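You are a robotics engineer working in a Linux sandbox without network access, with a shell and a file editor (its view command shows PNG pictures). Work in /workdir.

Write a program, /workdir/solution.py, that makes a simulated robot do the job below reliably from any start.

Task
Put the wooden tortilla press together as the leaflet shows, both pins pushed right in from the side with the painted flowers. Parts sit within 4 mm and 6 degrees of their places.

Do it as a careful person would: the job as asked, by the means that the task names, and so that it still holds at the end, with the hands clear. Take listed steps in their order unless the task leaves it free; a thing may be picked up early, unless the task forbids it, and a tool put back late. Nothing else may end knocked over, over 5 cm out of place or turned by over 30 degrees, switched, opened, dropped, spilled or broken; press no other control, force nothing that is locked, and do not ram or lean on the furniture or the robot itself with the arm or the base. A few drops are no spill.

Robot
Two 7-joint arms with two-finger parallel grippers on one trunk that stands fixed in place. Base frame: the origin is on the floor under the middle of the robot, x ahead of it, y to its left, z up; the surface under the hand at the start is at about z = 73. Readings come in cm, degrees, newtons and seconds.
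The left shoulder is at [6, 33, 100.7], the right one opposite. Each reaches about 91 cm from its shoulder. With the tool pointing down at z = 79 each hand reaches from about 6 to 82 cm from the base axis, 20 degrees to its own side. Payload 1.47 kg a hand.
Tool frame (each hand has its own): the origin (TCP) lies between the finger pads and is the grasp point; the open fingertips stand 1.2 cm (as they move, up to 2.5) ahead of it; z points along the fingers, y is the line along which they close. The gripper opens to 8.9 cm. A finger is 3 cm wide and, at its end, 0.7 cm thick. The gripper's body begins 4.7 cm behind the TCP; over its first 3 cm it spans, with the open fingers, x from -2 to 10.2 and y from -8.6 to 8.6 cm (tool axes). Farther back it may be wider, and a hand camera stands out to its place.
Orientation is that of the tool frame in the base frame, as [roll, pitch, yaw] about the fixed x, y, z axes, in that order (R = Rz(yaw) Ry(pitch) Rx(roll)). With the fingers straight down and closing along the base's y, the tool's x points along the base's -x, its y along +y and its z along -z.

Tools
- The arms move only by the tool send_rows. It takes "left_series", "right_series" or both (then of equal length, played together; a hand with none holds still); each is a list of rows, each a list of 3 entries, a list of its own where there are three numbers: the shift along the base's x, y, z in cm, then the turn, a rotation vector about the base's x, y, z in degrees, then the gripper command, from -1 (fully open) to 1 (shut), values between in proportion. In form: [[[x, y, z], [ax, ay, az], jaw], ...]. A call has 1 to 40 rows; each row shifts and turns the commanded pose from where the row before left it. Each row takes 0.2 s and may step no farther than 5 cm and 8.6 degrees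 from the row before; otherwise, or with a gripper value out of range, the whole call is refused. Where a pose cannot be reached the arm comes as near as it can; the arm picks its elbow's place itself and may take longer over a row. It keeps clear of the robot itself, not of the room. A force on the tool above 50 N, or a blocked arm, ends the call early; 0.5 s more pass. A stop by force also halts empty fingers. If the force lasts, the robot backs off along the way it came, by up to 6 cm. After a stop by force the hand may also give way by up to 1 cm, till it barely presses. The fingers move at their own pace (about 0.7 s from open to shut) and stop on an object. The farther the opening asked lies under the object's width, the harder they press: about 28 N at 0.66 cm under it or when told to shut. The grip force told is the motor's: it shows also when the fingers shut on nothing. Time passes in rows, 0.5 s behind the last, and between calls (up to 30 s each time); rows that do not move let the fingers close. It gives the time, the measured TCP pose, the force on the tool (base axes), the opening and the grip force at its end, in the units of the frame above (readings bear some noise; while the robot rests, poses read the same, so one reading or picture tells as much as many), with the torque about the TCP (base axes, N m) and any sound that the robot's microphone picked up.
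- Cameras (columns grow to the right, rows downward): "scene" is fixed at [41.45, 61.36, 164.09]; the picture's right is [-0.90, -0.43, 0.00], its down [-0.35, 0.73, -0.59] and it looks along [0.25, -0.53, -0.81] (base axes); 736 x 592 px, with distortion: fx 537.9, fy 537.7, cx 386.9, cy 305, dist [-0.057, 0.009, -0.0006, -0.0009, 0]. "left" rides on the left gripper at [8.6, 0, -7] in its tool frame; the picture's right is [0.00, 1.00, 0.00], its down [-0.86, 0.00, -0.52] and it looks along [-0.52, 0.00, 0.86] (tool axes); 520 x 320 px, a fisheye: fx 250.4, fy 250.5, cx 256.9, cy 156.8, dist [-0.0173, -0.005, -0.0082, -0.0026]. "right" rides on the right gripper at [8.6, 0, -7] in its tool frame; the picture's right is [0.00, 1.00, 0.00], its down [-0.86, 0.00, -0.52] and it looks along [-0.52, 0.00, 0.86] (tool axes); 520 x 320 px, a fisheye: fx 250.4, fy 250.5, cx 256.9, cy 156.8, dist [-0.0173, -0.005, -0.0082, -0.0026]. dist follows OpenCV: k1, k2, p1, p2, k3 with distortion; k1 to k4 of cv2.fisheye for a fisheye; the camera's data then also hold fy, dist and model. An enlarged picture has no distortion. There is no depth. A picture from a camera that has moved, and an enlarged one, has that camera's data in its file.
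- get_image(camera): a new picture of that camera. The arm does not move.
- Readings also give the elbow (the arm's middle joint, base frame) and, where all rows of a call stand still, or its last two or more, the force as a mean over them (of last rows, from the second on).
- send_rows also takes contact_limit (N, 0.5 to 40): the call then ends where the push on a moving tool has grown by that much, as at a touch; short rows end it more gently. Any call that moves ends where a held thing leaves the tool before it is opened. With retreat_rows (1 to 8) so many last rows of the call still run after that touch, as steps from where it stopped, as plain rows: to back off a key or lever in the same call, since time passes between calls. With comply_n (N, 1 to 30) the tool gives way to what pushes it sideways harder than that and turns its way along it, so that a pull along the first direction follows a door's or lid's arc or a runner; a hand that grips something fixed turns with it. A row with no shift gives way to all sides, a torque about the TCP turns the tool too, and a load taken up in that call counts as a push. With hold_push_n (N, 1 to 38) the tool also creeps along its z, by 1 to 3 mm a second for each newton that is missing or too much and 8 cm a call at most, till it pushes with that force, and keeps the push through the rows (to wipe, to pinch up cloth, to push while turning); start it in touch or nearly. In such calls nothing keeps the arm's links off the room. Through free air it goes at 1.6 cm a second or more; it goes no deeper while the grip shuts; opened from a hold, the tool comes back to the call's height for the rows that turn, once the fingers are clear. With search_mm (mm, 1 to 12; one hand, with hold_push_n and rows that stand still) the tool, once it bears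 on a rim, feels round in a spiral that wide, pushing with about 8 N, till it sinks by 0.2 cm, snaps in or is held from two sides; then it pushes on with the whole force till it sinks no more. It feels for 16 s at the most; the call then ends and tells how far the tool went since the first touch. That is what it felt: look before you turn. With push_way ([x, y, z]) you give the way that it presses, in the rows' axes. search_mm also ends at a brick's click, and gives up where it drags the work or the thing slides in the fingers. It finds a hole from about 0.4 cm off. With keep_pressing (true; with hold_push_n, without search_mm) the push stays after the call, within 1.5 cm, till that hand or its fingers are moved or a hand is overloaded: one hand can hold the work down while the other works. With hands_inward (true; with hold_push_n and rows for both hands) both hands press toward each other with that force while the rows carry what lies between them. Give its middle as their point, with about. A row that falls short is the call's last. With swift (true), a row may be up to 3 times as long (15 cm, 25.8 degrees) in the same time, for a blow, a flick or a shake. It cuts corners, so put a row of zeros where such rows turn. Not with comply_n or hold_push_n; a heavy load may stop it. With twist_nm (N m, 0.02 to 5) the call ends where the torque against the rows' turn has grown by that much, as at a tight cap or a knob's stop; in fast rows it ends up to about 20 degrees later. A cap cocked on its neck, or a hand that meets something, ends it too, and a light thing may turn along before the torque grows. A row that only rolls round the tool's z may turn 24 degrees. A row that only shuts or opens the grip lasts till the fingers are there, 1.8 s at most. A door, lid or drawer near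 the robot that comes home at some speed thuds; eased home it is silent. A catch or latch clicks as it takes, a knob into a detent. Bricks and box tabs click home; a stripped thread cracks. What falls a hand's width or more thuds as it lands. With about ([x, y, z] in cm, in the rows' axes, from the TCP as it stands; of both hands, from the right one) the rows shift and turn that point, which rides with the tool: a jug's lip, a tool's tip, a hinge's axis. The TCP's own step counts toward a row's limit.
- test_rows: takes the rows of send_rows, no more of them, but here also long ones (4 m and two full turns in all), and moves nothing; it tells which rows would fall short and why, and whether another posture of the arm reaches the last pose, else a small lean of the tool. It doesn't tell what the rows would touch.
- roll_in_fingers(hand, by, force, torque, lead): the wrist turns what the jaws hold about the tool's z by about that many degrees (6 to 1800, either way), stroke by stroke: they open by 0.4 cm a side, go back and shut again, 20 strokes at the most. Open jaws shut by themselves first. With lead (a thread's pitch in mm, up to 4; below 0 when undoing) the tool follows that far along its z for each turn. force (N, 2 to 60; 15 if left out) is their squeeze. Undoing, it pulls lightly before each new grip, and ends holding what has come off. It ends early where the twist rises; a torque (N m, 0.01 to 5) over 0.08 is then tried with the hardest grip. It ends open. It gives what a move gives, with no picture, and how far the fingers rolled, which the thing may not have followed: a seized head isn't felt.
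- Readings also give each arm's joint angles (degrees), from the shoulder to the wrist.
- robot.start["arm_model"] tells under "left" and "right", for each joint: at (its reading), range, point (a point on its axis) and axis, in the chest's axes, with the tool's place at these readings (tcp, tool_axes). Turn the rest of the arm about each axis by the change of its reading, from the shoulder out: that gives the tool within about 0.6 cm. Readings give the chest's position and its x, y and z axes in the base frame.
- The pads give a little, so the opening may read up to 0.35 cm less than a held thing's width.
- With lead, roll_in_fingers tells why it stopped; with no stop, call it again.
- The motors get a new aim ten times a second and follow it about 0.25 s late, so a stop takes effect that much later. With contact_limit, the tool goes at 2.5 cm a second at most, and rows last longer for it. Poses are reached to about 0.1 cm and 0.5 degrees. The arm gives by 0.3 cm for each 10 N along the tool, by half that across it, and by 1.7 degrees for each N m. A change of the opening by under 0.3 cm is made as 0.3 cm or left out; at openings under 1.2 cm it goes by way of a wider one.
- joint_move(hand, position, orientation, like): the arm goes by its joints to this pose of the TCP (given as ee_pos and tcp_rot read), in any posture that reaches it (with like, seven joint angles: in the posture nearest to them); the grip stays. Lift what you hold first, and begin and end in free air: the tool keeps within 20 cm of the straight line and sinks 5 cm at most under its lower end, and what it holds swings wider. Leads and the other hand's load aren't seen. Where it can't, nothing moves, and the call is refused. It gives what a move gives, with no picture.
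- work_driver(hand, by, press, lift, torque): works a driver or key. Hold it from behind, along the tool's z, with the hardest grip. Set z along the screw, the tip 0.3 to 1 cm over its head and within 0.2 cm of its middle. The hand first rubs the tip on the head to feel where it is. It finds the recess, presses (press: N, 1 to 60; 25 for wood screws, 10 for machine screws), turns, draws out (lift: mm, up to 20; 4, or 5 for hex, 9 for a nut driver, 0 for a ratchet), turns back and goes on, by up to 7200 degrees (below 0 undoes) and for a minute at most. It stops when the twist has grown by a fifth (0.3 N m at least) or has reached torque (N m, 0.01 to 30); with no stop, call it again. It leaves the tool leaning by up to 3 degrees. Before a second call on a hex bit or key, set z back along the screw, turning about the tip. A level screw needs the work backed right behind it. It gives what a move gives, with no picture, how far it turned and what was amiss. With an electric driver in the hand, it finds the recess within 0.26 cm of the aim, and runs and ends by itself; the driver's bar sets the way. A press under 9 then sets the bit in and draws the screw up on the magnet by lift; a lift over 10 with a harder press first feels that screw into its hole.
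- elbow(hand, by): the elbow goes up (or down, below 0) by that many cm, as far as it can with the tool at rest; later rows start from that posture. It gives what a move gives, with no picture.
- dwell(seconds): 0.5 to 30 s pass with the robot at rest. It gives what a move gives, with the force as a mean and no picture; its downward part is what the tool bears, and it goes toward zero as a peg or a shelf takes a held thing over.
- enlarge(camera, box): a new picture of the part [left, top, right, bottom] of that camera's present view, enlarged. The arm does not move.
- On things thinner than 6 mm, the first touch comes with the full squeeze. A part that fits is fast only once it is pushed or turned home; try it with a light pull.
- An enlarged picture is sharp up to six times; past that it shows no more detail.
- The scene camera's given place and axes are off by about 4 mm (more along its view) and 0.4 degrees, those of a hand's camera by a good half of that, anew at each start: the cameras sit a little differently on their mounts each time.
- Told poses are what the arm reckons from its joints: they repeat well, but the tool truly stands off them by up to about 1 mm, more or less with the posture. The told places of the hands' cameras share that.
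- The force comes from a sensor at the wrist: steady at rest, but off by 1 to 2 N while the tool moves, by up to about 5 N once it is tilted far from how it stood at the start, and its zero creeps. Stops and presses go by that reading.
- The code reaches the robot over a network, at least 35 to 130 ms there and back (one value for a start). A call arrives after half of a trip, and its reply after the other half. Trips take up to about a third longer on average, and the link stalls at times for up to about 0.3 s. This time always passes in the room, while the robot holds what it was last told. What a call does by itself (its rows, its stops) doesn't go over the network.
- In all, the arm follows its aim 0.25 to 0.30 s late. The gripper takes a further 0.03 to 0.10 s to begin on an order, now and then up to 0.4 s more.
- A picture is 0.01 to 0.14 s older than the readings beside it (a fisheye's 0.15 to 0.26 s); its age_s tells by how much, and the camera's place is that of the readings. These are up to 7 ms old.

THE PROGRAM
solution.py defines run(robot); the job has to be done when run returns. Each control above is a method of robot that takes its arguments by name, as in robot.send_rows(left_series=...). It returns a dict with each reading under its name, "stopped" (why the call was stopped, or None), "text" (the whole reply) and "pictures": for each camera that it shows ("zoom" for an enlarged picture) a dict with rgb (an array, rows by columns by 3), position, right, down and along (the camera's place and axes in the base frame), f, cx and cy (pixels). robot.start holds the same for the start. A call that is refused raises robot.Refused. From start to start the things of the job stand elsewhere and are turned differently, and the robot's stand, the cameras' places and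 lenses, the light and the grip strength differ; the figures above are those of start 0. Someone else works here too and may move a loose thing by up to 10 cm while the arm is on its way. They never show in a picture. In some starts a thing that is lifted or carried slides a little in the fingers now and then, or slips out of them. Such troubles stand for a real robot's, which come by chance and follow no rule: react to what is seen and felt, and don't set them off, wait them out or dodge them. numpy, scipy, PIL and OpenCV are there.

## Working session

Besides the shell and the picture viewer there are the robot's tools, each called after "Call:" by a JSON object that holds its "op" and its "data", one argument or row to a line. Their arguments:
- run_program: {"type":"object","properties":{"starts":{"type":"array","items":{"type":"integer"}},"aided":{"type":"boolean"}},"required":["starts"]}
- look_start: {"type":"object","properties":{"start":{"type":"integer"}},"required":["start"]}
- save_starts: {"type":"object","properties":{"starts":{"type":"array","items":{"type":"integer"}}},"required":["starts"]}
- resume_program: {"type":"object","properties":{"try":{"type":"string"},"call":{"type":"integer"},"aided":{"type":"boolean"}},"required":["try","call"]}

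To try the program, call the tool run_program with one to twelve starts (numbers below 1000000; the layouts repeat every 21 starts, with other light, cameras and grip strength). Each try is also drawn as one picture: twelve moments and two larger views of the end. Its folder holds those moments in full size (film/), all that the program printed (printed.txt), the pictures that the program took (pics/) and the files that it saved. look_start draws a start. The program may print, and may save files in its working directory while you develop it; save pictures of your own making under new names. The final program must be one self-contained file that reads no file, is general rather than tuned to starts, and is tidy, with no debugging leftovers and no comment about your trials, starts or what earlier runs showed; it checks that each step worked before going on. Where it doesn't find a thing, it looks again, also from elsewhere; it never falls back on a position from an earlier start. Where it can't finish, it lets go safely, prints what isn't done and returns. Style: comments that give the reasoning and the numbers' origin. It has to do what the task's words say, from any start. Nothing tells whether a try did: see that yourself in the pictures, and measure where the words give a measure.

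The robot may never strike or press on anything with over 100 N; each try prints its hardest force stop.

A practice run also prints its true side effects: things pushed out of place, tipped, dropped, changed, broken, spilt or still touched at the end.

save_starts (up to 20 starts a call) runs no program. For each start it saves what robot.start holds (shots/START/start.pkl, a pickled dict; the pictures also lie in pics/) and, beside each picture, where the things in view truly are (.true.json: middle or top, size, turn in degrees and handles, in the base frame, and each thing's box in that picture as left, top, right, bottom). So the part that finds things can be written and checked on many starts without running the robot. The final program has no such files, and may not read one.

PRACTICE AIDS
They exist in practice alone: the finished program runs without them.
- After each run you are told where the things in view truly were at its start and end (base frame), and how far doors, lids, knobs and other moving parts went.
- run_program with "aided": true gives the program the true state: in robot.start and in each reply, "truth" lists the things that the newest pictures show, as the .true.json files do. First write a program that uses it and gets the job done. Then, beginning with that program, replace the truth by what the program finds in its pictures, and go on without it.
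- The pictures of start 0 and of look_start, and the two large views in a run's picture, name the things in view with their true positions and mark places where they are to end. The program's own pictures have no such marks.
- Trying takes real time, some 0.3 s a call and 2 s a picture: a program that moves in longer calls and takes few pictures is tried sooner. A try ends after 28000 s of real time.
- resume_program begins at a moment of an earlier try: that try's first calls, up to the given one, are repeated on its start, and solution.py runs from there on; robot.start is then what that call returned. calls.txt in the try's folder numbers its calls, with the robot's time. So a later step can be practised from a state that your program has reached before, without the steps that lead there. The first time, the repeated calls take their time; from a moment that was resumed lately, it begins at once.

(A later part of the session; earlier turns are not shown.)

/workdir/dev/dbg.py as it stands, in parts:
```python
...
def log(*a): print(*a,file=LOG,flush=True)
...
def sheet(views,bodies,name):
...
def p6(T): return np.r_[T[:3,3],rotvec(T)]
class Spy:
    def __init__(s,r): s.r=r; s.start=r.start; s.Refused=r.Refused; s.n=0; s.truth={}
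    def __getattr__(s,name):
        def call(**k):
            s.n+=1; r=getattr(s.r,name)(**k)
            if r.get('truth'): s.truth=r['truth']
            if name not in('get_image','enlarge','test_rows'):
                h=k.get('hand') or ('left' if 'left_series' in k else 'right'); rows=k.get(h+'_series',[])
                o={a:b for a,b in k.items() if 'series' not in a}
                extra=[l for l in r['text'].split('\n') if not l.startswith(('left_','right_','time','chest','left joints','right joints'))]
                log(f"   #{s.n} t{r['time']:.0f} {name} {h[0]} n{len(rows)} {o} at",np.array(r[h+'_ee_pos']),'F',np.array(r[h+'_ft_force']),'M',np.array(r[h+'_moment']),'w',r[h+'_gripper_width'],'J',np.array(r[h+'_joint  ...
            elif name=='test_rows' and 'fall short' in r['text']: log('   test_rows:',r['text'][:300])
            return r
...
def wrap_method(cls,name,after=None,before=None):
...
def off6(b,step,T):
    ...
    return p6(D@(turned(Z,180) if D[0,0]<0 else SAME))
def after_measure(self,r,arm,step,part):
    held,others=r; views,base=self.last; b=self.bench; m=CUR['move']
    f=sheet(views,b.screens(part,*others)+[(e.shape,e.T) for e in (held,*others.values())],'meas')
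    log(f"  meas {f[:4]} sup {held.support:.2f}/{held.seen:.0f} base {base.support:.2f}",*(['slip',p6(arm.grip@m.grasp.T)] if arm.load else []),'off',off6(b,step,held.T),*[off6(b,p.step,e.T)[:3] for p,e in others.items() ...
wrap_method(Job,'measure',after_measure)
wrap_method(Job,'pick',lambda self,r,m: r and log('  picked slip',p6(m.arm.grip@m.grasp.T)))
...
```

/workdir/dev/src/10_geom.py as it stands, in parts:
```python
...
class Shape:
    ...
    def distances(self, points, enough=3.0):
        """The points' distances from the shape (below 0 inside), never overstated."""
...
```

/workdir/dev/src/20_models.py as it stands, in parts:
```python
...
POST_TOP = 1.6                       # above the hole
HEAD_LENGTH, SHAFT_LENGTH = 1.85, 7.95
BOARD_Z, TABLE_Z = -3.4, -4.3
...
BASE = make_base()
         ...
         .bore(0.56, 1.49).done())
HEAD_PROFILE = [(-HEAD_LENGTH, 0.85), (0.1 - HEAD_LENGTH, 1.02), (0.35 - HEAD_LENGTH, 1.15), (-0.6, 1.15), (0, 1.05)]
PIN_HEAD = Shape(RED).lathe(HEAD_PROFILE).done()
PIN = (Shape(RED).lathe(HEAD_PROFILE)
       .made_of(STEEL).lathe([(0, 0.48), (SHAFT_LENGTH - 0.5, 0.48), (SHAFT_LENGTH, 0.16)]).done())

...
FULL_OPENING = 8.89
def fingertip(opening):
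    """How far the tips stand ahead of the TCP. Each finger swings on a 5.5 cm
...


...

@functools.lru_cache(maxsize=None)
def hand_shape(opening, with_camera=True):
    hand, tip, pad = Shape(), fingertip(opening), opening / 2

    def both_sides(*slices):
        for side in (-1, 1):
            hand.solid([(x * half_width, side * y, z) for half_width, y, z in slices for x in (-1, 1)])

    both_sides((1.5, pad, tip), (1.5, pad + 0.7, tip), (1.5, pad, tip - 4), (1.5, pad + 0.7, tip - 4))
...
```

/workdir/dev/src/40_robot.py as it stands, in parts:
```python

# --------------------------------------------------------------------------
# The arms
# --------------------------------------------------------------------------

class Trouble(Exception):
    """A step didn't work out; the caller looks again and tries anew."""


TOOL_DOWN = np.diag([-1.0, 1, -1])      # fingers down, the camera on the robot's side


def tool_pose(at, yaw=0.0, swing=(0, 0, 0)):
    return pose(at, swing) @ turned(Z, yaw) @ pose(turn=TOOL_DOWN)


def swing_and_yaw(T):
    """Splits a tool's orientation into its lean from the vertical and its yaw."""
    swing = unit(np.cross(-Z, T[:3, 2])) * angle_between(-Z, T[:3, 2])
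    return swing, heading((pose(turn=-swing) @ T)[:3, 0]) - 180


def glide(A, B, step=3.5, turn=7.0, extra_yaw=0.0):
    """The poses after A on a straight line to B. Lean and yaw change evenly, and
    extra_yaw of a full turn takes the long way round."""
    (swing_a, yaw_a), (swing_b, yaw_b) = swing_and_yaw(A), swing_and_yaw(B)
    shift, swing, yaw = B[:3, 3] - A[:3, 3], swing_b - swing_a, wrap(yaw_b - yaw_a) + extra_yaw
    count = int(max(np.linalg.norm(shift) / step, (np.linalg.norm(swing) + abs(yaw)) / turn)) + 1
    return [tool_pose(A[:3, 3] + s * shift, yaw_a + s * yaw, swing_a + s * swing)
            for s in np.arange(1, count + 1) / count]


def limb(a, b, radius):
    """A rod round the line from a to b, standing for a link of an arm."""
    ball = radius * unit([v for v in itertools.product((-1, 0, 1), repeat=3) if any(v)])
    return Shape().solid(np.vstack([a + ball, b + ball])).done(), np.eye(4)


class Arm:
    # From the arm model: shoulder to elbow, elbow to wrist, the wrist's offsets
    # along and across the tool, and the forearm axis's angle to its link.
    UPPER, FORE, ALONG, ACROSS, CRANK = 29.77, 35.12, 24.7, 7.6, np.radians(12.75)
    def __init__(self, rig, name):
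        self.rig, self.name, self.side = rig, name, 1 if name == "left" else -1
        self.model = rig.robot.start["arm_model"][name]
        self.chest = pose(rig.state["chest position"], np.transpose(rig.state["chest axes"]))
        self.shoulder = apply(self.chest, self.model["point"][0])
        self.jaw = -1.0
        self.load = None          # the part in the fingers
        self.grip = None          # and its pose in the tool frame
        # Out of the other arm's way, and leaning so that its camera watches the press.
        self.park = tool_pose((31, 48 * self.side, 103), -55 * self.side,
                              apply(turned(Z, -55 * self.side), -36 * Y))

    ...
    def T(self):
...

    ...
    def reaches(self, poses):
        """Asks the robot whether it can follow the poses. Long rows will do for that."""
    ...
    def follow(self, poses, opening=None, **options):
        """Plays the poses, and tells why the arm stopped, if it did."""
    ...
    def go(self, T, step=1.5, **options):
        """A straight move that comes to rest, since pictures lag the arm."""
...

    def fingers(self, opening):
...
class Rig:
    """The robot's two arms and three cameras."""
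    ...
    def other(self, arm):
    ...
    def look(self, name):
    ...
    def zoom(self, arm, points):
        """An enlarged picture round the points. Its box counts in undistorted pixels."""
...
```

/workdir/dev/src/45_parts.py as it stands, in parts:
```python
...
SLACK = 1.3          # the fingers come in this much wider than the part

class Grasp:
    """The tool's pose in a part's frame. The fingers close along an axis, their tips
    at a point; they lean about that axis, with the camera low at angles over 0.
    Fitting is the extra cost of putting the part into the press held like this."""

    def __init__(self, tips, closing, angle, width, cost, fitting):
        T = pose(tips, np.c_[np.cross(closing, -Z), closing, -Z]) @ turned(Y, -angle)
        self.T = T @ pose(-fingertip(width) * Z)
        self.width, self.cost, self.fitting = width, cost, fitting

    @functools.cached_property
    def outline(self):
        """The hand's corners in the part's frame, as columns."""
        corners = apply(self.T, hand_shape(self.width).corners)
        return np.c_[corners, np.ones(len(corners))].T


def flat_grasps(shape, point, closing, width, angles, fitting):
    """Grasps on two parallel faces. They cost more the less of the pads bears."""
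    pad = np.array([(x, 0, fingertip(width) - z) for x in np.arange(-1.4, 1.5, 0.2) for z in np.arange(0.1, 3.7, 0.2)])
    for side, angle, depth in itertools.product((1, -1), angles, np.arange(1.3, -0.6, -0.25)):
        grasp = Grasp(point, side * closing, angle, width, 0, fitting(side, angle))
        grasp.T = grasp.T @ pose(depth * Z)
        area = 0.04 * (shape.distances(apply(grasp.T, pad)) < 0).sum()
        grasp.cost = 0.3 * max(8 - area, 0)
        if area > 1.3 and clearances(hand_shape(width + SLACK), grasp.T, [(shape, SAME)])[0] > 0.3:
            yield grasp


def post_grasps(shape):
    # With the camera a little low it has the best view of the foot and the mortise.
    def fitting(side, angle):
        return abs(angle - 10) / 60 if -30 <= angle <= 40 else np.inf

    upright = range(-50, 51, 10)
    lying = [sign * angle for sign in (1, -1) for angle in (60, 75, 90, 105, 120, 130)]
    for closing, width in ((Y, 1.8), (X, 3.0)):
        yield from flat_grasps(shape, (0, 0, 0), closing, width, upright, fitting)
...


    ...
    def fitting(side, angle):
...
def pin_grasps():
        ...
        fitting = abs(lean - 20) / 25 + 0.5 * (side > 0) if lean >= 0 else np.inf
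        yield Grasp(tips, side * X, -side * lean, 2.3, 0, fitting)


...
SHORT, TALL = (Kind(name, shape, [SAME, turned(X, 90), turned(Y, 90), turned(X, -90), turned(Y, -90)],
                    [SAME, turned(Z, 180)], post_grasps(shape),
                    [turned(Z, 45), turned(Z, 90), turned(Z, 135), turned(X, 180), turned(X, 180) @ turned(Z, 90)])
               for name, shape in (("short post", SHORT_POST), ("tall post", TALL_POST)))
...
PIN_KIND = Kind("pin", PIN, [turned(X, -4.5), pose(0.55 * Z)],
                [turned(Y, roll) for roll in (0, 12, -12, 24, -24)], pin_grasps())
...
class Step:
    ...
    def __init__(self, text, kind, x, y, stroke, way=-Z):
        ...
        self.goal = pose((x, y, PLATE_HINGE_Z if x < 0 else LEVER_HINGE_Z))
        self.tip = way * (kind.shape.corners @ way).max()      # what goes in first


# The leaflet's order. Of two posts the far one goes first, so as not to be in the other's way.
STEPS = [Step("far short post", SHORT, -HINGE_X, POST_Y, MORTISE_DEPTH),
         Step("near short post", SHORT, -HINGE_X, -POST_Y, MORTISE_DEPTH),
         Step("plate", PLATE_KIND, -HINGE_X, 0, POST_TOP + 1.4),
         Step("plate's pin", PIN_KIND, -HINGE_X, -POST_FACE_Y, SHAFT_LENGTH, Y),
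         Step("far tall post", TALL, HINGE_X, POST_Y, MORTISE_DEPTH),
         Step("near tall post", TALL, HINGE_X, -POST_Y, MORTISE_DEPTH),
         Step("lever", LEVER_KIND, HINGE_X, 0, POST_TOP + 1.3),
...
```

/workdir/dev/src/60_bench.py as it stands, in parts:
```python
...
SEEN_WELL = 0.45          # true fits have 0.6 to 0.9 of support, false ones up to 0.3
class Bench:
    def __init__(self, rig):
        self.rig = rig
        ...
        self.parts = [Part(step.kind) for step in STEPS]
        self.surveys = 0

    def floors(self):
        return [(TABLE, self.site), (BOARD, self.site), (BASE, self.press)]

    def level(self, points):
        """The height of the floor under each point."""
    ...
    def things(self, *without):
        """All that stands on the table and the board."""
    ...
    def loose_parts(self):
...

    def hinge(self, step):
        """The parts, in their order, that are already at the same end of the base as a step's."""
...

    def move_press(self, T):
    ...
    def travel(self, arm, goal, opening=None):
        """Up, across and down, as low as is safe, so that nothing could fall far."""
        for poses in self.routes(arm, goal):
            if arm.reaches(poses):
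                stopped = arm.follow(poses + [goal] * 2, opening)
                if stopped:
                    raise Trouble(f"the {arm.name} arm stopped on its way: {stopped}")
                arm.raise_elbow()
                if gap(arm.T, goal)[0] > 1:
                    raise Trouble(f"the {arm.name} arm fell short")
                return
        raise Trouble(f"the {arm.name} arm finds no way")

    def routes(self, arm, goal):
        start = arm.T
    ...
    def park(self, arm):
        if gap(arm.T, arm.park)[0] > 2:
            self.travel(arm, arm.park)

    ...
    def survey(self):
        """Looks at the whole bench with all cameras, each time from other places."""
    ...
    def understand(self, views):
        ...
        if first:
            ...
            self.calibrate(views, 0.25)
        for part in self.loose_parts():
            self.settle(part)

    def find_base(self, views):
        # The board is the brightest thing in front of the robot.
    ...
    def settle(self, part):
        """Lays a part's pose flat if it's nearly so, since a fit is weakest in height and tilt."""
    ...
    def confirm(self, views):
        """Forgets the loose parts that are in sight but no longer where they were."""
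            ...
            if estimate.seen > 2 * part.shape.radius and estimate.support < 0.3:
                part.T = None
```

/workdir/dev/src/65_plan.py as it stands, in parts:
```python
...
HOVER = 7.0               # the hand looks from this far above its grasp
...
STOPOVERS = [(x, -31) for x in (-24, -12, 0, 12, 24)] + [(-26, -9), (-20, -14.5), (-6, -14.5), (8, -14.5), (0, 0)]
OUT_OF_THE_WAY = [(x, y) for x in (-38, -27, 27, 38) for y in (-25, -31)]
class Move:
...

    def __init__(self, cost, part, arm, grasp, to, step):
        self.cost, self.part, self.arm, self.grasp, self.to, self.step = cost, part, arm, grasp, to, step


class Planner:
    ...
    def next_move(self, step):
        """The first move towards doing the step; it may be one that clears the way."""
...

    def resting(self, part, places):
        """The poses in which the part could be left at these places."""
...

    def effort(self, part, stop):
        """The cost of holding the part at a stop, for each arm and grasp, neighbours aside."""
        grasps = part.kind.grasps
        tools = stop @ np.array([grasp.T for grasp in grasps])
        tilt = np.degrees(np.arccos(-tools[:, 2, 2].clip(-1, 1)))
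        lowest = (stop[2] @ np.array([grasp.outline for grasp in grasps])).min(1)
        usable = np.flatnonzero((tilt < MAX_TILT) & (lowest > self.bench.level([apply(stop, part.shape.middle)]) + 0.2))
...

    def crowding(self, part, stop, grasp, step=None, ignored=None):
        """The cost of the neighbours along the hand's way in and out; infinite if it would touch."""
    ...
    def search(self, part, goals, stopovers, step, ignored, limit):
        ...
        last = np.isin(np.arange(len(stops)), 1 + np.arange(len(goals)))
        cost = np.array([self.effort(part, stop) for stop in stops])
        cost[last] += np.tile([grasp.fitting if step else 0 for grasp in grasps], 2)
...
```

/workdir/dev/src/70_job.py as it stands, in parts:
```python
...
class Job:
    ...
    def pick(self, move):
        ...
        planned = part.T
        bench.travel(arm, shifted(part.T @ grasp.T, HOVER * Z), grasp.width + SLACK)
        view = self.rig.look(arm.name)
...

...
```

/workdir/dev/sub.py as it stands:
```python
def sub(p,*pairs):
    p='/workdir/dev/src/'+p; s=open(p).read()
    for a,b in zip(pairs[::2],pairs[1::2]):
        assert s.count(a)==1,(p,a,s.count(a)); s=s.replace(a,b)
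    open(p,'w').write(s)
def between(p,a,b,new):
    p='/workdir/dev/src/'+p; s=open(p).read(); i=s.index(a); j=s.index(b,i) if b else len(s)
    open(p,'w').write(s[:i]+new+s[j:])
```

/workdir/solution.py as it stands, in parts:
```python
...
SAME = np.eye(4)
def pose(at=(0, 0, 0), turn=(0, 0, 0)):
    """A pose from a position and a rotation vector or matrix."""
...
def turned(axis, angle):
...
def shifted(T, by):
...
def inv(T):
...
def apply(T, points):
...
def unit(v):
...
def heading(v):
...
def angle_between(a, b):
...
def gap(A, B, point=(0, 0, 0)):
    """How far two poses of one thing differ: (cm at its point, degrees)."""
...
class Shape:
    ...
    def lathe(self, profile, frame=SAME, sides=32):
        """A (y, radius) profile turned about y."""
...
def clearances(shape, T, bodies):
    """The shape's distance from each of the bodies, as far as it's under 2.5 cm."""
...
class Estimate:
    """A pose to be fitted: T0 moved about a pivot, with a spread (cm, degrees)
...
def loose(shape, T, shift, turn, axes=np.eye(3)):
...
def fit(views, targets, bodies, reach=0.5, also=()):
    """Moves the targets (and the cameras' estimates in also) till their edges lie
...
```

View /tmp/a.png

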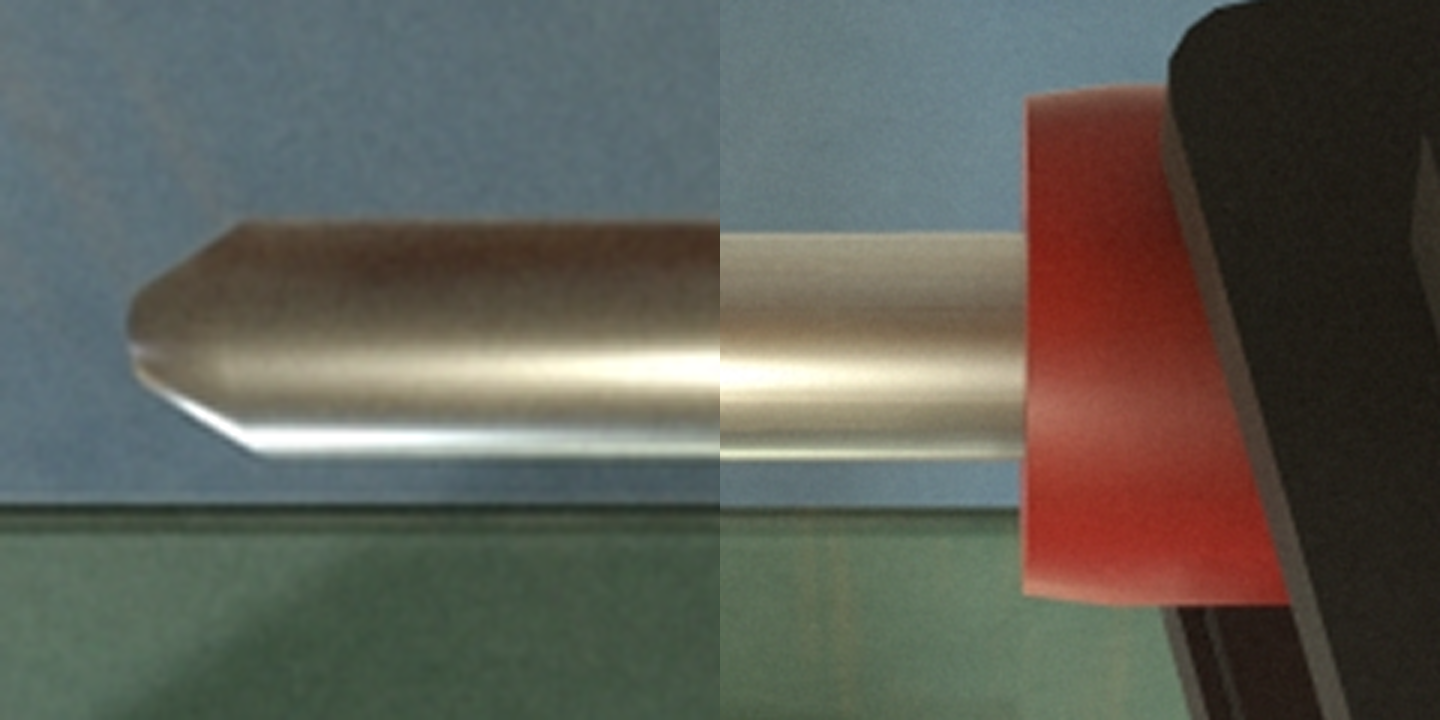

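```bash
cd /workdir; export OMP_NUM_THREADS=1 OPENBLAS_NUM_THREADS=1
python3 - <<'E'
exec(open('/workdir/dev/sub.py').read())
sub('20_models.py',"HEAD_LENGTH, SHAFT_LENGTH = 1.85, 7.95","HEAD_LENGTH, SHAFT_LENGTH = 1.85, 8.0",
"HEAD_PROFILE = [(-HEAD_LENGTH, 0.85), (0.1 - HEAD_LENGTH, 1.02), (0.35 - HEAD_LENGTH, 1.15), (-0.6, 1.15), (0, 1.05)]",
"HEAD_PROFILE = [(-HEAD_LENGTH, 0.9), (0.08 - HEAD_LENGTH, 1.06), (0.27 - HEAD_LENGTH, 1.165), (-0.6, 1.165), (0, 1.12)]",
"lathe([(0, 0.48), (SHAFT_LENGTH - 0.5, 0.48), (SHAFT_LENGTH, 0.16)])","lathe([(0, 0.5), (SHAFT_LENGTH - 0.52, 0.5), (SHAFT_LENGTH, 0.17)])")
sub('40_robot.py',"-36 * Y))","-42 * Y))")
sub('60_bench.py','''        """Up, across and down, as low as is safe, so that nothing could fall far."""
        for poses in self.routes(arm, goal):
            if arm.reaches(poses):
                stopped = arm.follow(poses + [goal] * 2, opening)
''','''        """Up, across and down, as low as is safe, so that nothing could fall far.
        The fingers narrow on the way, but spread only at its end."""
        spread = opening is not None and opening > arm.opening + 0.3
        for poses in self.routes(arm, goal):
            if arm.reaches(poses):
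                stopped = arm.follow(poses + [goal] * 2, None if spread else opening)
''','''fell short")
                return
''','''fell short")
                if spread:
                    arm.fingers(opening)
                return
''','''        if gap(arm.T, arm.park)[0] > 2:
            self.travel(arm, arm.park)''','''        if gap(arm.T, arm.park)[0] > 2:
            self.travel(arm, arm.park, FULL_OPENING)''',
'''    def hinge(self, step):''','''    def open_steps(self):
        return [step for step in STEPS if all(part.step is not step for part in self.parts)]

    def hinge(self, step):''')
sub('65_plan.py','''    def __init__(self, cost, part, arm, grasp, to, step):
        self.cost, self.part, self.arm, self.grasp, self.to, self.step = cost, part, arm, grasp, to, step
''','''    def __init__(self, cost, part, arm, grasp, to, step):
        self.cost, self.part, self.arm, self.grasp, self.to, self.step = cost, part, arm, grasp, to, step
        self.origin = part.T
''','''    def effort(self, part, stop):
        """The cost of holding the part at a stop, for each arm and grasp, neighbours aside."""
        grasps = part.kind.grasps
''','''    def effort(self, part, stop, grasps):
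        """The cost of holding the part at a stop, for each arm and grasp, neighbours aside."""
''',"self.effort(part, stop) for stop","self.effort(part, stop, grasps) for stop",
'''    def resting(self, part, places):''','''    def cost_as_held(self, move, stop, step=None):
        """The cost of bringing the part to a stop as it sits in the fingers now."""
        grasp = copy.copy(move.grasp)
        grasp.T = inv(move.arm.grip)
        cost = self.effort(move.part, stop, [grasp])[self.arms.index(move.arm)]
        return cost + self.crowding(move.part, stop, grasp, step) if cost < np.inf else cost

    def place_to_leave(self, move):
        """The best place near by for a part that can't go where it was to go."""
        stops = [move.origin] + self.resting(move.part, STOPOVERS + OUT_OF_THE_WAY)
        costs = [self.cost_as_held(move, stop) + np.dot(gap(stop, move.part.T), (1 / 20, 1 / 90)) for stop in stops]
        return stops[np.argmin(costs)] if min(costs) < np.inf else None

    def resting(self, part, places):''',
"np.array([grasp.outline for grasp in grasps])","np.array([grasp.T @ hand_outline(grasp.width) for grasp in grasps])")
between('45_parts.py','''
    @functools.cached_property
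    def outline''','''

def flat_grasps''','')
open('/workdir/dev/src/20_models.py','a').write('''

@functools.lru_cache(maxsize=None)
def hand_outline(opening):
    """The hand's outermost corners, as columns for a 4 x 4 pose."""
    hull = ConvexHull(hand_shape(opening).corners)
    return np.c_[hull.points[hull.vertices], np.ones(len(hull.vertices))].T
''')
open('/workdir/dev/src/70_job.py','w').write('''

# --------------------------------------------------------------------------
# The job
# --------------------------------------------------------------------------

TOUCH = 6.0               # N; well over the 1 to 2 N that the sensor is off in motion
PUSHES = (8, 8, 11, 14)   # N, try by try; much more would shove the loose base away
IN_PLACE = (0.25, 3.5)    # cm and degrees: 0.6 of what the task allows
MOST_MOVES = 50           # eight parts, a few stopovers, and room for mishaps


class Job:
    def __init__(self, robot):
        self.rig = Rig(robot)
        self.bench = Bench(self.rig)
        self.planner = Planner(self.bench)

    def work(self):
        """Takes the steps in their order. After any trouble it frees the hand and goes on."""
        bench, move = self.bench, None
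        for _ in range(MOST_MOVES):
            try:
                if move:
                    self.free_hand(move)
                    move = None
                if not bench.open_steps():
                    return
                step = bench.open_steps()[0]
                if bench.changed or all(part.kind is not step.kind for part in bench.loose_parts()):
                    bench.survey()
                    continue
                move = self.planner.next_move(step)
                bench.park(self.rig.other(move.arm))
                if self.pick(move):
                    self.install(move) if move.step else self.put_down(move, move.to)
                move = None
            except Trouble as trouble:
                print(f"Trying again: {trouble}.")

    # ---- taking and leaving

    def pick(self, move):
        """Takes the part, unless a closer look calls for a new plan."""
        bench, arm, part, grasp = self.bench, move.arm, move.part, move.grasp
        bench.travel(arm, shifted(part.T @ grasp.T, HOVER * Z), grasp.width + SLACK)
        view = self.rig.look(arm.name)
        bench.confirm([view, self.rig.look("scene")])
        if bench.changed:
            raise Trouble("a part has been moved")
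        estimate = loose(part.shape, part.T, (0.3, 0.3, 0.08), (1, 1, 5))
        fit([view], [estimate], bench.screens(part), 0.4)
        if estimate.support < SEEN_WELL:
            bench.lose(part)
            raise Trouble(f"the {part.kind.name} isn't where it was")
        part.T = estimate.T
        bench.settle(part)
        tool = part.T @ grasp.T
        if gap(move.origin @ grasp.T, tool)[0] > 0.6:
            return False
        move.origin = part.T
        arm.go(shifted(tool, (HOVER - 1) * Z))
        if not arm.go(tool, contact_limit=TOUCH):
            arm.fingers(0)
        if not self.holds(move):
            self.planner.failures.append((arm, tool))
            self.let_go(move)
            bench.lose(part)
            raise Trouble(f"the fingers didn't get hold of the {part.kind.name}")
        arm.load, arm.grip = part, inv(grasp.T)
        arm.go(shifted(tool, (HOVER - 3) * Z))
        self.see_load(move, [self.rig.look(arm.name)])
        return True

    def holds(self, move):
        # The pads give by up to 0.35 cm.
        return -0.38 < move.arm.opening - move.grasp.width < 0.25

    def see_load(self, move, views):
        """Fits the held part, from where it was and from where it may have slid to."""
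        arm, part = move.arm, move.part
        if not self.holds(move):
            raise Trouble(f"the {part.kind.name} has slipped out")
        tool, others, pads = arm.T, self.bench.screens(part), apply(arm.T, 1.2 * Z)
        droop = unit(tool[:3, 1] * (np.cross(apply(part.T, part.shape.middle) - pads, -Z) @ tool[:3, 1]))
        best = None
        for angle, slide in itertools.product((0, 6, 14, 25), (0, 0.5, 1.0, 1.5, 2.0, 2.5, 3.0, -0.5)):
            # The pads centre and square the part; it can only slide and turn between them.
            guess = pose(pads - slide * Z, angle * droop) @ pose(-pads) @ tool @ arm.grip
            held = Estimate(guess, (0.2, 0.05, 0.3), (0.6, 2, 0.6), apply(inv(guess), pads), tool[:3, :3], part.shape)
            fit(views, [held], others, 0.3)
            if best is None or held.support > best.support + 0.01:
                best = held
            if best.support > 0.9 or (slide < 0 and best.support > 0.7):
                break
        if best.support < SEEN_WELL:
            raise Trouble(f"the {part.kind.name} isn't to be seen in the fingers")
        arm.grip = inv(tool) @ best.T
        return best

    def put_down(self, move, place):
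        arm = move.arm
        self.bench.travel(arm, shifted(place @ inv(arm.grip), 3.5 * Z))
        self.see_load(move, [self.rig.look(arm.name)])
        arm.go(shifted(place @ inv(arm.grip), -0.4 * Z), step=0.3, contact_limit=4)
        if not self.holds(move):
            raise Trouble(f"the {move.part.kind.name} has slipped out")
        self.let_go(move)
        self.bench.settle(move.part)

    def let_go(self, move, back=0 * Z):
        arm = move.arm
        if arm.load:
            arm.load.T, arm.load = arm.T @ arm.grip, None
        arm.fingers(max(move.grasp.width + SLACK, min(arm.opening + 0.6, FULL_OPENING)))
        clear = shifted(arm.T, back)
        arm.follow(glide(arm.T, clear, 1) + glide(clear, shifted(clear, HOVER * Z), 1.5))

    def free_hand(self, move):
        """Leaves the hand empty after a move that has failed."""
        bench, arm, part = self.bench, move.arm, move.part
        if not arm.load:
            return
        if arm.opening > 0.5:
            try:
                self.see_load(move, [self.rig.look(arm.name)])
                place = self.planner.place_to_leave(move)
                if place is not None:
                    return self.put_down(move, place)
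            except Trouble:
                pass
        if arm.opening > 0.5:
            # However it hangs, there is room for it where it came from.
            tool = move.origin @ move.grasp.T
            bench.travel(arm, shifted(tool, HOVER * Z))
            arm.go(tool, contact_limit=4)
            self.let_go(move)
        arm.load = None
        bench.lose(part)

    # ---- putting into the press

    def measure(self, move):
        """Fits the part and the press in the same close-ups, from above and from the side:
        their distance then owes nothing to how the cameras or the arms really stand.
        Gives the part's estimate and those of the parts at its hinge."""
        bench, rig, arm, part, step = self.bench, self.rig, move.arm, move.part, move.step
        screens = bench.things(part)
        hinge = apply(bench.press @ step.goal, list(itertools.product((-3, 3), (-4, 4), (-step.goal[2, 3], 2))))
        skin = apply(part.T, part.shape.skin)
        near = skin[np.linalg.norm(part.shape.skin, axis=1) < (5 if part.shape.radius > 10 else 10)]
        side = rig.zoom(rig.other(arm), np.vstack([hinge, skin, apply(bench.press, BASE.corners)]))
        views = [rig.look(arm.name), rig.zoom(arm, np.vstack([hinge, near])), side]
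        base = loose(BASE, bench.press, (0.3, 0.3, 0.1), (0.2, 0.2, 1))
        fit(views, [base], screens + [(part.shape, part.T)], 0.5, [side.wobble])
        self.last = views, base
        if base.support < 0.25:
            bench.changed = True
            raise Trouble("the base has been moved")
        bench.move_press(base.T)
        estimate = self.see_load(move, views) if arm.load else loose(part.shape, part.T, 0.3, 3)
        others = {other: loose(other.shape, other.T, 0.07, 0.7) for other in bench.hinge(step)}
        fit(views, [estimate, *others.values()], bench.screens(part, *others), 0.2 if arm.load else 0.4)
        if arm.load:
            arm.grip = inv(arm.T) @ estimate.T
        return estimate, others

    def install(self, move):
        bench, arm, step, part = self.bench, move.arm, move.step, move.part
        way, place, play = bench.press[:3, :3] @ step.way, inv(bench.press) @ move.to, np.zeros(3)

        def tool(back):
            return shifted(bench.press @ shifted(place, play) @ inv(arm.grip), -back * way)

        def line_up():
            for left in (3, 2, 1, 0):
                _, others = self.measure(move)
                if step.kind not in (SHORT, TALL):
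                    offsets = [bench.press[:3, :3].T @ (seen.T - other.T)[:3, 3] for other, seen in others.items()]
                    play[:2] = np.mean(offsets, 0)[:2]
                if self.planner.cost_as_held(move, bench.press @ place, step) == np.inf:
                    raise Trouble(f"the {step.text} has shifted too far in the fingers")
                back, entry = tool(step.stroke + 2), tool(step.stroke + 0.6)
                miss = ((entry - arm.T) @ arm.grip @ np.r_[step.tip, 1])[:3]
                if not left or (np.linalg.norm(np.cross(way, miss)) < 0.06 and gap(arm.T, entry)[0] < 0.3):
                    return
                # Back and forth in one call: the joints then stick the same way as in the push.
                arm.follow(glide(arm.T, back, 1.5, 4) + glide(back, entry, 0.5) + [entry], contact_limit=TOUCH)

        bench.travel(arm, shifted(tool(step.stroke + 2), (3 + 2 * way[2]) * Z))
        for push in PUSHES:
            line_up()
            if step.kind in (SHORT, TALL):
                # The foot's chamfer locks on the rim by friction; small circles shake it in.
                arm.follow([shifted(tool(step.stroke + 0.2 - 0.022 * k),
                                    apply(turned(Z, 45 * k), 0.03 * min(k, 32 - k, 4) * X))
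                            for k in range(33)], contact_limit=push)
            arm.go(tool(-0.2), 0.3, contact_limit=push)
            if not self.holds(move):
                raise Trouble(f"the {step.text} has slipped out")
            self.left = (tool(0) - arm.T)[:3, 3] @ way
            if self.left < 0.45:
                break
            arm.go(shifted(arm.T, (self.left - step.stroke - 1.5) * way), 0.5)
        else:
            self.planner.failures.append((arm, tool(0)))
            raise Trouble(f"the {step.text} doesn't go in")
        self.let_go(move, -way * [1, 1, 0])
        part.T = bench.press @ place
        self.check_place(move, place)

    def check_place(self, move, place):
        """Sees that the part sits in its place with the fingers gone, and pushes it home if need be."""
        bench, part, step = self.bench, move.part, move.step
        for pushes_left in (2, 1, 0):
            estimate, _ = self.measure(move)
            if estimate.support < SEEN_WELL:
                bench.lose(part)
                raise Trouble(f"the {step.text} isn't to be seen in its place")
            part.T, goal = estimate.T, bench.press @ place
            if step.sits(inv(bench.press) @ part.T):
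                part.T, part.step = goal, step
                return
            if not pushes_left or step.kind not in (SHORT, TALL, PIN_KIND):
                raise Trouble(f"the {step.text} doesn't sit in its place")
            self.push_home(move, goal)

    def push_home(self, move, goal):
        """Pushes on the part's end with the fingers shut."""
        arm, part, way = move.arm, move.part, self.bench.press[:3, :3] @ move.step.way
        ready = goal @ move.grasp.T
        while min(clearances(hand_shape(0), ready, [(part.shape, part.T), (part.shape, goal)])) < 0.5:
            ready = shifted(ready, -0.2 * way)
        over = shifted(ready, (HOVER + ready[2, 3] * 0) * Z)
        arm.follow(glide(arm.T, over, 1.5) + [over] * 3, 0)
        arm.go(ready, contact_limit=TOUCH)
        arm.go(shifted(ready, (gap(part.T, goal)[0] + 1) * way), 0.2, contact_limit=PUSHES[2])
        arm.follow(glide(arm.T, ready, 1) + glide(ready, over, 1.5))
        part.T = goal


def run(robot):
    job = Job(robot)
    job.work()
    for arm in job.rig.arms:
        job.bench.park(arm)
    undone = [step.text for step in job.bench.open_steps()]
    print("Not done: " + ", ".join(undone) + "." if undone else "The press is together.")
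''')
sub('45_parts.py','''      # what goes in first
''','''      # what goes in first

    def sits(self, T):
        """Whether a part with this pose in the press frame is in its place, to 0.6 of
        what the task allows. How a pin is turned about itself doesn't matter."""
        off = inv(self.goal) @ T
        turn = (angle_between(off[:3, 1], Y) if self.kind is PIN_KIND
                else min(gap(off, twin)[1] for twin in self.kind.twins))
        return turn < 3.6 and max(gap(off, SAME, point)[0] for point in (0 * Z, self.kind.shape.middle)) < 0.24
''')
sub('70_job.py',"IN_PLACE = (0.25, 3.5)    # cm and degrees: 0.6 of what the task allows\n","","(HOVER + ready[2, 3] * 0) * Z","HOVER * Z")
sub('60_bench.py','''        self.surveys = 0
''','''        self.surveys = 0
        self.changed = True       # something isn't where it was thought to be

    def lose(self, part):
        part.T, part.step, self.changed = None, None, True
''','''                part.T = None
''','''                self.lose(part)
''','''        for part in self.loose_parts():
            self.settle(part)
''','''        for part in self.loose_parts():
            self.settle(part)
        self.changed = False
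''')
E
python3 - <<'E'
s=open('/workdir/dev/dbg.py').read()
a=s.index('def after_measure'); b=s.index("wrap_method(Job,'measure'")
s=s[:a]+'''def terr(b,part,T):
    c=apply(T,part.shape.middle); n=part.kind.name.split()[0]
    ts=[t for t in b.rig.robot.truth if n in t['name']]
    return min([c-t['centre'] for t in ts],key=np.linalg.norm) if ts else ''
def after_measure(self,r,m):
    held,others=r; views,base=self.last; b=self.bench; arm,step,part=m.arm,m.step,m.part
    f=sheet(views,b.screens(part,*others)+[(e.shape,e.T) for e in (held,*others.values())],'meas')
    log(f"  meas {f[:4]} sup {held.support:.2f}/{held.seen:.0f} base {base.support:.2f}",*(['slip',p6(arm.grip@m.grasp.T)] if arm.load else ['left %.2f'%self.left]),'off',off6(b,step,held.T),'err',terr(b,part,held.T),*[f'{off6(b,p.step,e.T)[:3]}{e.support:.1f}' for p,e in others.items()])
def after_understand(self,r,views):
    pickle.dump([(v.picture,) for v in views],open(f'survey{self.surveys}.pkl','wb'))
    log('== survey',self.surveys,'base',self.press[:3,3],'%.1f'%heading(self.press[:3,0]),sheet(views[-1:],self.screens(),'surv'))
    for p in self.parts:
        if p.step is None: log('  ',p.kind.name,*(['LOST'] if p.T is None else [apply(p.T,p.shape.middle),'tilt %.0f'%angle_between(p.T[:3,2],Z),'sup %.2f'%p.estimate.support,'err',terr(self,p,p.T)]))
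wrap_method(Bench,'understand',after_understand)
_print=print
def print(*a,**k):
    _print(*a,**k)
    if 'file' not in k: log('!!',*a)
'''+s[b:]
s=s.replace("if r.get('truth'): s.truth=r['truth']","""if r.get('truth'):
                new=r['truth']; s.truth=new+[t for t in s.truth if all(np.linalg.norm(np.subtract(t['centre'],u['centre']))>.01 for u in new)][:12]""")
s=s.replace("s.truth={}","s.truth=list(r.start.get('truth') or [])")
open('/workdir/dev/dbg.py','w').write(s)
E
python3 dev/build.py dev/dbg.py; python3 -m pyflakes solution.py 2>&1 | head; timeout 500 python3 dev/t7.py 0 8 | tail -30
```

```text
python3.13: No module named pyflakes
{'short post': 732, 'tall post': 732, 'plate': 146, 'lever': 201, 'pin': 22} 4385Traceback (most recent call last):
  File "/workdir/dev/t7.py", line 14, in <module>
    m=pl.next_move(step); A,B=m.part.T@m.grasp.T,m.to@m.grasp.T
  File "/workdir/dev/src/65_plan.py", line 33, in next_move
    move = self.cheapest(parts, goals, step)
  File "/workdir/dev/src/65_plan.py", line 50, in cheapest
    best = self.search(part, goals, self.resting(part, stopovers), step, ignored, limit) or best
           ~~~~~~~~~~~^^^^^^^^^^^^^^^^^^^^^^^^^^^^^^^^^^^^^^^^^^^^^^^^^^^^^^^^^^^^^^^^^^
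  File "/workdir/dev/src/65_plan.py", line 113, in search
    cost = np.array([self.effort(part, stop, grasps) for stop in stops])
                     ~~~~~~~~~~~^^^^^^^^^^^^^^^^^^^^
  File "/workdir/dev/src/65_plan.py", line 83, in effort
    lowest = (stop[2] @ np.array([grasp.T @ hand_outline(grasp.width) for grasp in grasps])).min(1)
                        ~~~~~~~~^^^^^^^^^^^^^^^^^^^^^^^^^^^^^^^^^^^^^^^^^^^^^^^^^^^^^^^^^^^
ValueError: setting an array element with a sequence. The requested array has an inhomogeneous shape after 2 dimensions. The detected shape was (732, 4) + inhomogeneous part.
```

```bash
cd /workdir; export OMP_NUM_THREADS=1 OPENBLAS_NUM_THREADS=1; python3 - <<'E'
exec(open('/workdir/dev/sub.py').read())
between('20_models.py','''

@functools.lru_cache(maxsize=None)
def hand_outline''',None,'')
between('45_parts.py','class Grasp:','def post_grasps','''class Grasp:
    """The tool's pose in a part's frame. Fitting is the extra cost of putting
    the part into the press held like this."""

    def __init__(self, T, width, cost=0.0, fitting=0.0):
        self.T, self.width, self.cost, self.fitting = T, width, cost, fitting

    @functools.cached_property
    def outline(self):
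        """The hand's corners in the part's frame, as columns."""
        corners = apply(self.T, hand_shape(self.width).corners)
        return np.c_[corners, np.ones(len(corners))].T


def from_above(tips, closing, angle, width):
    """The tool with its fingertips at a point. They close along an axis and
    lean about it, with the camera low at angles over 0."""
    return pose(tips, np.c_[np.cross(closing, -Z), closing, -Z]) @ turned(Y, -angle) @ pose(-fingertip(width) * Z)


def flat_grasps(shape, point, closing, width, angles, fitting):
    """Grasps on two parallel faces. They cost more the less of the pads bears."""
    pad = np.array([(x, 0, fingertip(width) - z) for x in np.arange(-1.4, 1.5, 0.2) for z in np.arange(0.1, 3.7, 0.2)])
    for side, angle, depth in itertools.product((1, -1), angles, np.arange(1.3, -0.6, -0.25)):
        T = from_above(point, side * closing, angle, width) @ pose(depth * Z)
        area = 0.04 * (shape.distances(apply(T, pad)) < 0).sum()
        if area > 1.3 and clearances(hand_shape(width + SLACK), T, [(shape, SAME)])[0] > 0.3:
            yield Grasp(T, width, 0.3 * max(8 - area, 0), fitting(side, angle))


''')
sub('45_parts.py',"Grasp(tips, side * X, -side * lean, 2.3, 0, fitting)","Grasp(from_above(tips, side * X, -side * lean, 2.3), 2.3, fitting=fitting)")
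sub('65_plan.py',"np.array([grasp.T @ hand_outline(grasp.width) for grasp in grasps])","np.array([grasp.outline for grasp in grasps])",
'''        grasp = copy.copy(move.grasp)
        grasp.T = inv(move.arm.grip)
''','''        grasp = Grasp(inv(move.arm.grip), move.grasp.width)
''')
E
tail -c 200 dev/src/20_models.py; python3 dev/build.py dev/dbg.py; timeout 500 python3 dev/t7.py 0 8 | tail -30
```

```text
        hand.box((2.0, 8.0), (-1.0, 1.0), (-10.5, -7.6), seen=False)     # its bracket
        hand.box((-4.6, 4.6), (-4.6, 4.6), (-30, -15), seen=False)       # and the wrist
    return hand.done()
{'short post': 732, 'tall post': 732, 'plate': 146, 'lever': 201, 'pin': 22} 4385
0: sh L1.9 w2 t20/20; sh>(40,29) R5.6 w2 t30/30; sh L0.3 w2 t10/10; pl>(40,2) L3.9 w3 t10/10; pl L0.8 w3 t5/5; pi L1.0 w2 t15/15; ta R1.7 w3 t10/10; ta R1.7 w3 t20/20; le R2.9 w3 t15/15; pi L1.0 w2 t20/20; 3s
8: sh R2.1 w3 t20/20; ta>(41,27) R0.1 w2 t10/10; sh>(33,12) R13.1 w3 t30/30; sh>(35,12) R7.3 w3 t40/50; sh L0.3 w2 t10/10; pl L0.2 w3 t0/0; pi L1.1 w2 t15/15; ta R0.1 w2 t10/10; ta R1.9 w2 t20/20; le R0.5 w3 t0/0; pi L1.5 w2 t20/20; 12s
```

Call:
{"op": "run_program", "data": {
  "starts": [5,3],
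  "aided": true
}}

```text
start 5: the program ran to its end; ended at 150 s after 77 calls; force stops 0; side effects: none; picture: runs/016_start5/film.png
truly, at the start (base frame, cm): short post middle [67.7, -20.2, 77.6], turned -90.0 degrees; short post middle [70.1, -32.4, 77.6], turned -89.0 degrees; tall post middle [76.6, -32.6, 79.0], turned -130.0 degrees; tall post middle [77.8, -13.7, 79.0], turned -128.0 degrees; wooden press plate middle [65.9, 26.3, 76.3], turned 0.0 degrees; wooden press lever middle [42.8, 4.1, 75.0], turned 128.0 degrees; press pin middle [54.1, -20.3, 75.6], turned -90.0 degrees; press pin middle [54.1, -27.3, 75.6], turned -90.0 degrees; wooden press base middle [65.7, -0.2, 75.6], turned -90.0 degrees; press board middle [63.7, -0.2, 74.3], turned -90.0 degrees
truly, at the end (base frame, cm): short post middle [68.2, 11.1, 78.5], turned 90.0 degrees; short post middle [70.1, -32.4, 77.6], turned -89.0 degrees; tall post middle [76.6, -32.6, 79.0], turned -130.0 degrees; tall post middle [77.8, -13.7, 79.0], turned -128.0 degrees; wooden press plate middle [65.9, 26.3, 76.3], turned 0.0 degrees; wooden press lever middle [42.8, 4.1, 75.0], turned 128.0 degrees; press pin middle [54.1, -20.3, 75.6], turned -90.0 degrees; press pin middle [54.1, -27.3, 75.6], turned -90.0 degrees; wooden press base middle [65.7, -0.2, 75.6], turned -90.0 degrees; press board middle [63.7, -0.2, 74.3], turned -90.0 degrees; tortilla press leaflet middle [92.0, -0.2, 86.3], turned -90.0 degrees; coconut bar middle [39.0, 69.1, 73.9], turned -175.0 degrees; milk fudge middle [53.0, 70.1, 73.9], turned 176.0 degrees; pink gift box right inner wall middle [42.0, 76.8, 73.1], turned to 0.0 degrees (shut 90.0, open 0.0); pink gift box right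 wall top middle [42.0, 79.6, 73.1], turned to 0.0 degrees (shut 90.0, open 0.0)
truly, parts that move: pink gift box right inner wall turns from 90 (shut) to 0 (open) degrees: 0 at the start, 0 to 0 on the way, 0 at the end; pink gift box right wall top turns from 90 (shut) to 0 (open) degrees: 0 at the start, 0 to 0 on the way, 0 at the end
EXC QhullError("QH6154 Qhull precision error: Initial simplex is flat (facet 1 is coplanar with the interior point)\n\nWhile executing:  | qhull i Qt\nOptions selected for Qhull 2020.2.r 2020/08/31:\n  run-id 1337209594  incidence  Qtriangulate  _pre-merge  _zero-centrum\n  _max-width 3.4  Error-roundoff 2.9e-15  _one-merge 2e-14  _near-inside 1e-13\n  Visible-distance 5.8e-15  U-max-coplanar 5.8e-15  Width-outside 1.2e-14\n  _wide-facet 3.5e-14  _maxoutside 2.3e-14\n\nThe input to qhull appears to be less than 3 dimensional, or a\ncomputation has overflowed.\n\nQhull could not construct a clearly convex simplex from points:\n- p3(v4):  -1.4     0   2.2\n- p2(v3):   1.4     0   2.2\n- p1(v2):   1.4     0  -1.2\n- p0(v1):  -1.4     0  -1.2\n\nThe center point is coplanar with a facet, or a vertex is coplanar\nwith a neighboring facet.  The maximum round off error for\ncomputing distances is 2.9e-15.  The center point, facets and distances\nto the center point are as follows:\n\ncenter point        0        0   0.4659\n\nfacet p2 p1 p0 distance=    0\nfacet p3 p1 p0 distance=    0\nfacet p3 p2 p0 distance=    0\nfacet p3 p2 p1 distance=    0\n\nThese points either have a maximum or minimum x-coordinate, or\nthey maximize the determinant for k coordinates.  Trial points\nare first selected from points that maximize a coordinate.\n\nThe min and max coordinates for each dimension are:\n  0:      -1.4       1.4  difference=  2.8\n  1:         0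         0  difference=    0\n  2:    -1.234     2.166  difference=  3.4\n\nIf the input should be full dimensional, you have several options that\nmay determine an initial simplex:\n  - use 'QJ'  to joggle the input and make it full dimensional\n  - use 'QbB' to scale the points to the unit cube\n  - use 'QR0' to randomly rotate the input for different maximum points\n  - use 'Qs'  to search all points for the initial simplex\n  - use 'En'  to specify a maximum roundoff error less than 2.9e-15.\n  - trace execution with 'T3' to see the determinant for each point.\n\nIf the input is lower dimensional:\n  - use 'QJ' to joggle the input and make it full dimensional\n  - use 'Qbk:0Bk:0' to delete coordinate k from the input.  You should\n    pick the coordinate with the least range.  The hull will have the\n    correct topology.\n  - determine the flat containing the points, rotate the points\n    into a coordinate plane, and delete the other coordinates.\n  - add one or more points to make the input full dimensional.\n")

start 3: the program ran to its end; ended at 285 s after 168 calls; force stops 0; side effects: none; picture: runs/016_start3/film.png
truly, at the start (base frame, cm): short post middle [65.2, -18.0, 77.6], turned -172.0 degrees; short post middle [72.2, -35.3, 77.6], turned -37.0 degrees; tall post middle [65.7, -33.7, 79.0], turned -112.0 degrees; tall post middle [71.1, -19.7, 79.0], turned -14.0 degrees; wooden press plate middle [65.9, 26.3, 76.3], turned 0.0 degrees; wooden press lever middle [41.4, -1.9, 74.3], turned 99.0 degrees; press pin middle [54.1, -20.3, 75.6], turned -90.0 degrees; press pin middle [54.1, -27.3, 75.6], turned -90.0 degrees; wooden press base middle [65.7, -0.2, 75.6], turned -90.0 degrees; press board middle [63.7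, -0.2, 74.3], turned -90.0 degrees
truly, at the end (base frame, cm): short post middle [68.4, 11.1, 78.6], turned -90.0 degrees; short post middle [63.3, 11.1, 78.5], turned 90.0 degrees; tall post middle [65.7, -33.7, 79.0], turned -112.0 degrees; tall post middle [71.1, -19.7, 79.0], turned -14.0 degrees; wooden press plate middle [66.0, 2.0, 79.7], turned -90.0 degrees; wooden press lever middle [41.4, -1.9, 74.3], turned 99.0 degrees; press pin middle [65.3, 11.1, 80.6], turned -90.0 degrees; press pin middle [54.1, -27.3, 75.6], turned -90.0 degrees; wooden press base middle [65.8, -0.2, 75.6], turned -90.0 degrees; press board middle [63.7, -0.2, 74.3], turned -90.0 degrees; tortilla press leaflet middle [92.0, -0.2, 86.3], turned -90.0 degrees
truly, parts that move: pink gift box right inner wall turns from 90 (shut) to 0 (open) degrees: 0 at the start, 0 to 0 on the way, 0 at the end; pink gift box right wall top turns from 90 (shut) to 0 (open) degrees: 0 at the start, 0 to 0 on the way, 0 at the end
EXC QhullError("QH6154 Qhull precision error: Initial simplex is flat (facet 1 is coplanar with the interior point)\n\nWhile executing:  | qhull i Qt\nOptions selected for Qhull 2020.2.r 2020/08/31:\n  run-id 1340251661  incidence  Qtriangulate  _pre-merge  _zero-centrum\n  _max-width 3.4  Error-roundoff 2.9e-15  _one-merge 2e-14  _near-inside 1e-13\n  Visible-distance 5.8e-15  U-max-coplanar 5.8e-15  Width-outside 1.2e-14\n  _wide-facet 3.5e-14  _maxoutside 2.3e-14\n\nThe input to qhull appears to be less than 3 dimensional, or a\ncomputation has overflowed.\n\nQhull could not construct a clearly convex simplex from points:\n- p3(v4):  -1.4     0   2.2\n- p2(v3):   1.4     0   2.2\n- p1(v2):   1.4     0  -1.2\n- p0(v1):  -1.4     0  -1.2\n\nThe center point is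 coplanar with a facet, or a vertex is coplanar\nwith a neighboring facet.  The maximum round off error for\ncomputing distances is 2.9e-15.  The center point, facets and distances\nto the center point are as follows:\n\ncenter point        0        0   0.4659\n\nfacet p2 p1 p0 distance=    0\nfacet p3 p1 p0 distance=    0\nfacet p3 p2 p0 distance=    0\nfacet p3 p2 p1 distance=    0\n\nThese points either have a maximum or minimum x-coordinate, or\nthey maximize the determinant for k coordinates.  Trial points\nare first selected from points that maximize a coordinate.\n\nThe min and max coordinates for each dimension are:\n  0:      -1.4       1.4  difference=  2.8\n  1:         0         0  difference=    0\n  2:    -1.234     2.166  difference=  3.4\n\nIf the input should be full dimensional, you have several options that\nmay determine an initial simplex:\n  - use 'QJ'  to joggle the input and make it full dimensional\n  - use 'QbB' to scale the points to the unit cube\n  - use 'QR0' to randomly rotate the input for different maximum points\n  - use 'Qs'  to search all points for the initial simplex\n  - use 'En'  to specify a maximum roundoff error less than 2.9e-15.\n  - trace execution with 'T3' to see the determinant for each point.\n\nIf the input is lower dimensional:\n  - use 'QJ' to joggle the input and make it full dimensional\n  - use 'Qbk:0Bk:0' to delete coordinate k from the input.  You should\n    pick the coordinate with the least range.  The hull will have the\n    correct topology.\n  - determine the flat containing the points, rotate the points\n    into a coordinate plane, and delete the other coordinates.\n  - add one or more points to make the input full dimensional.\n")
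```

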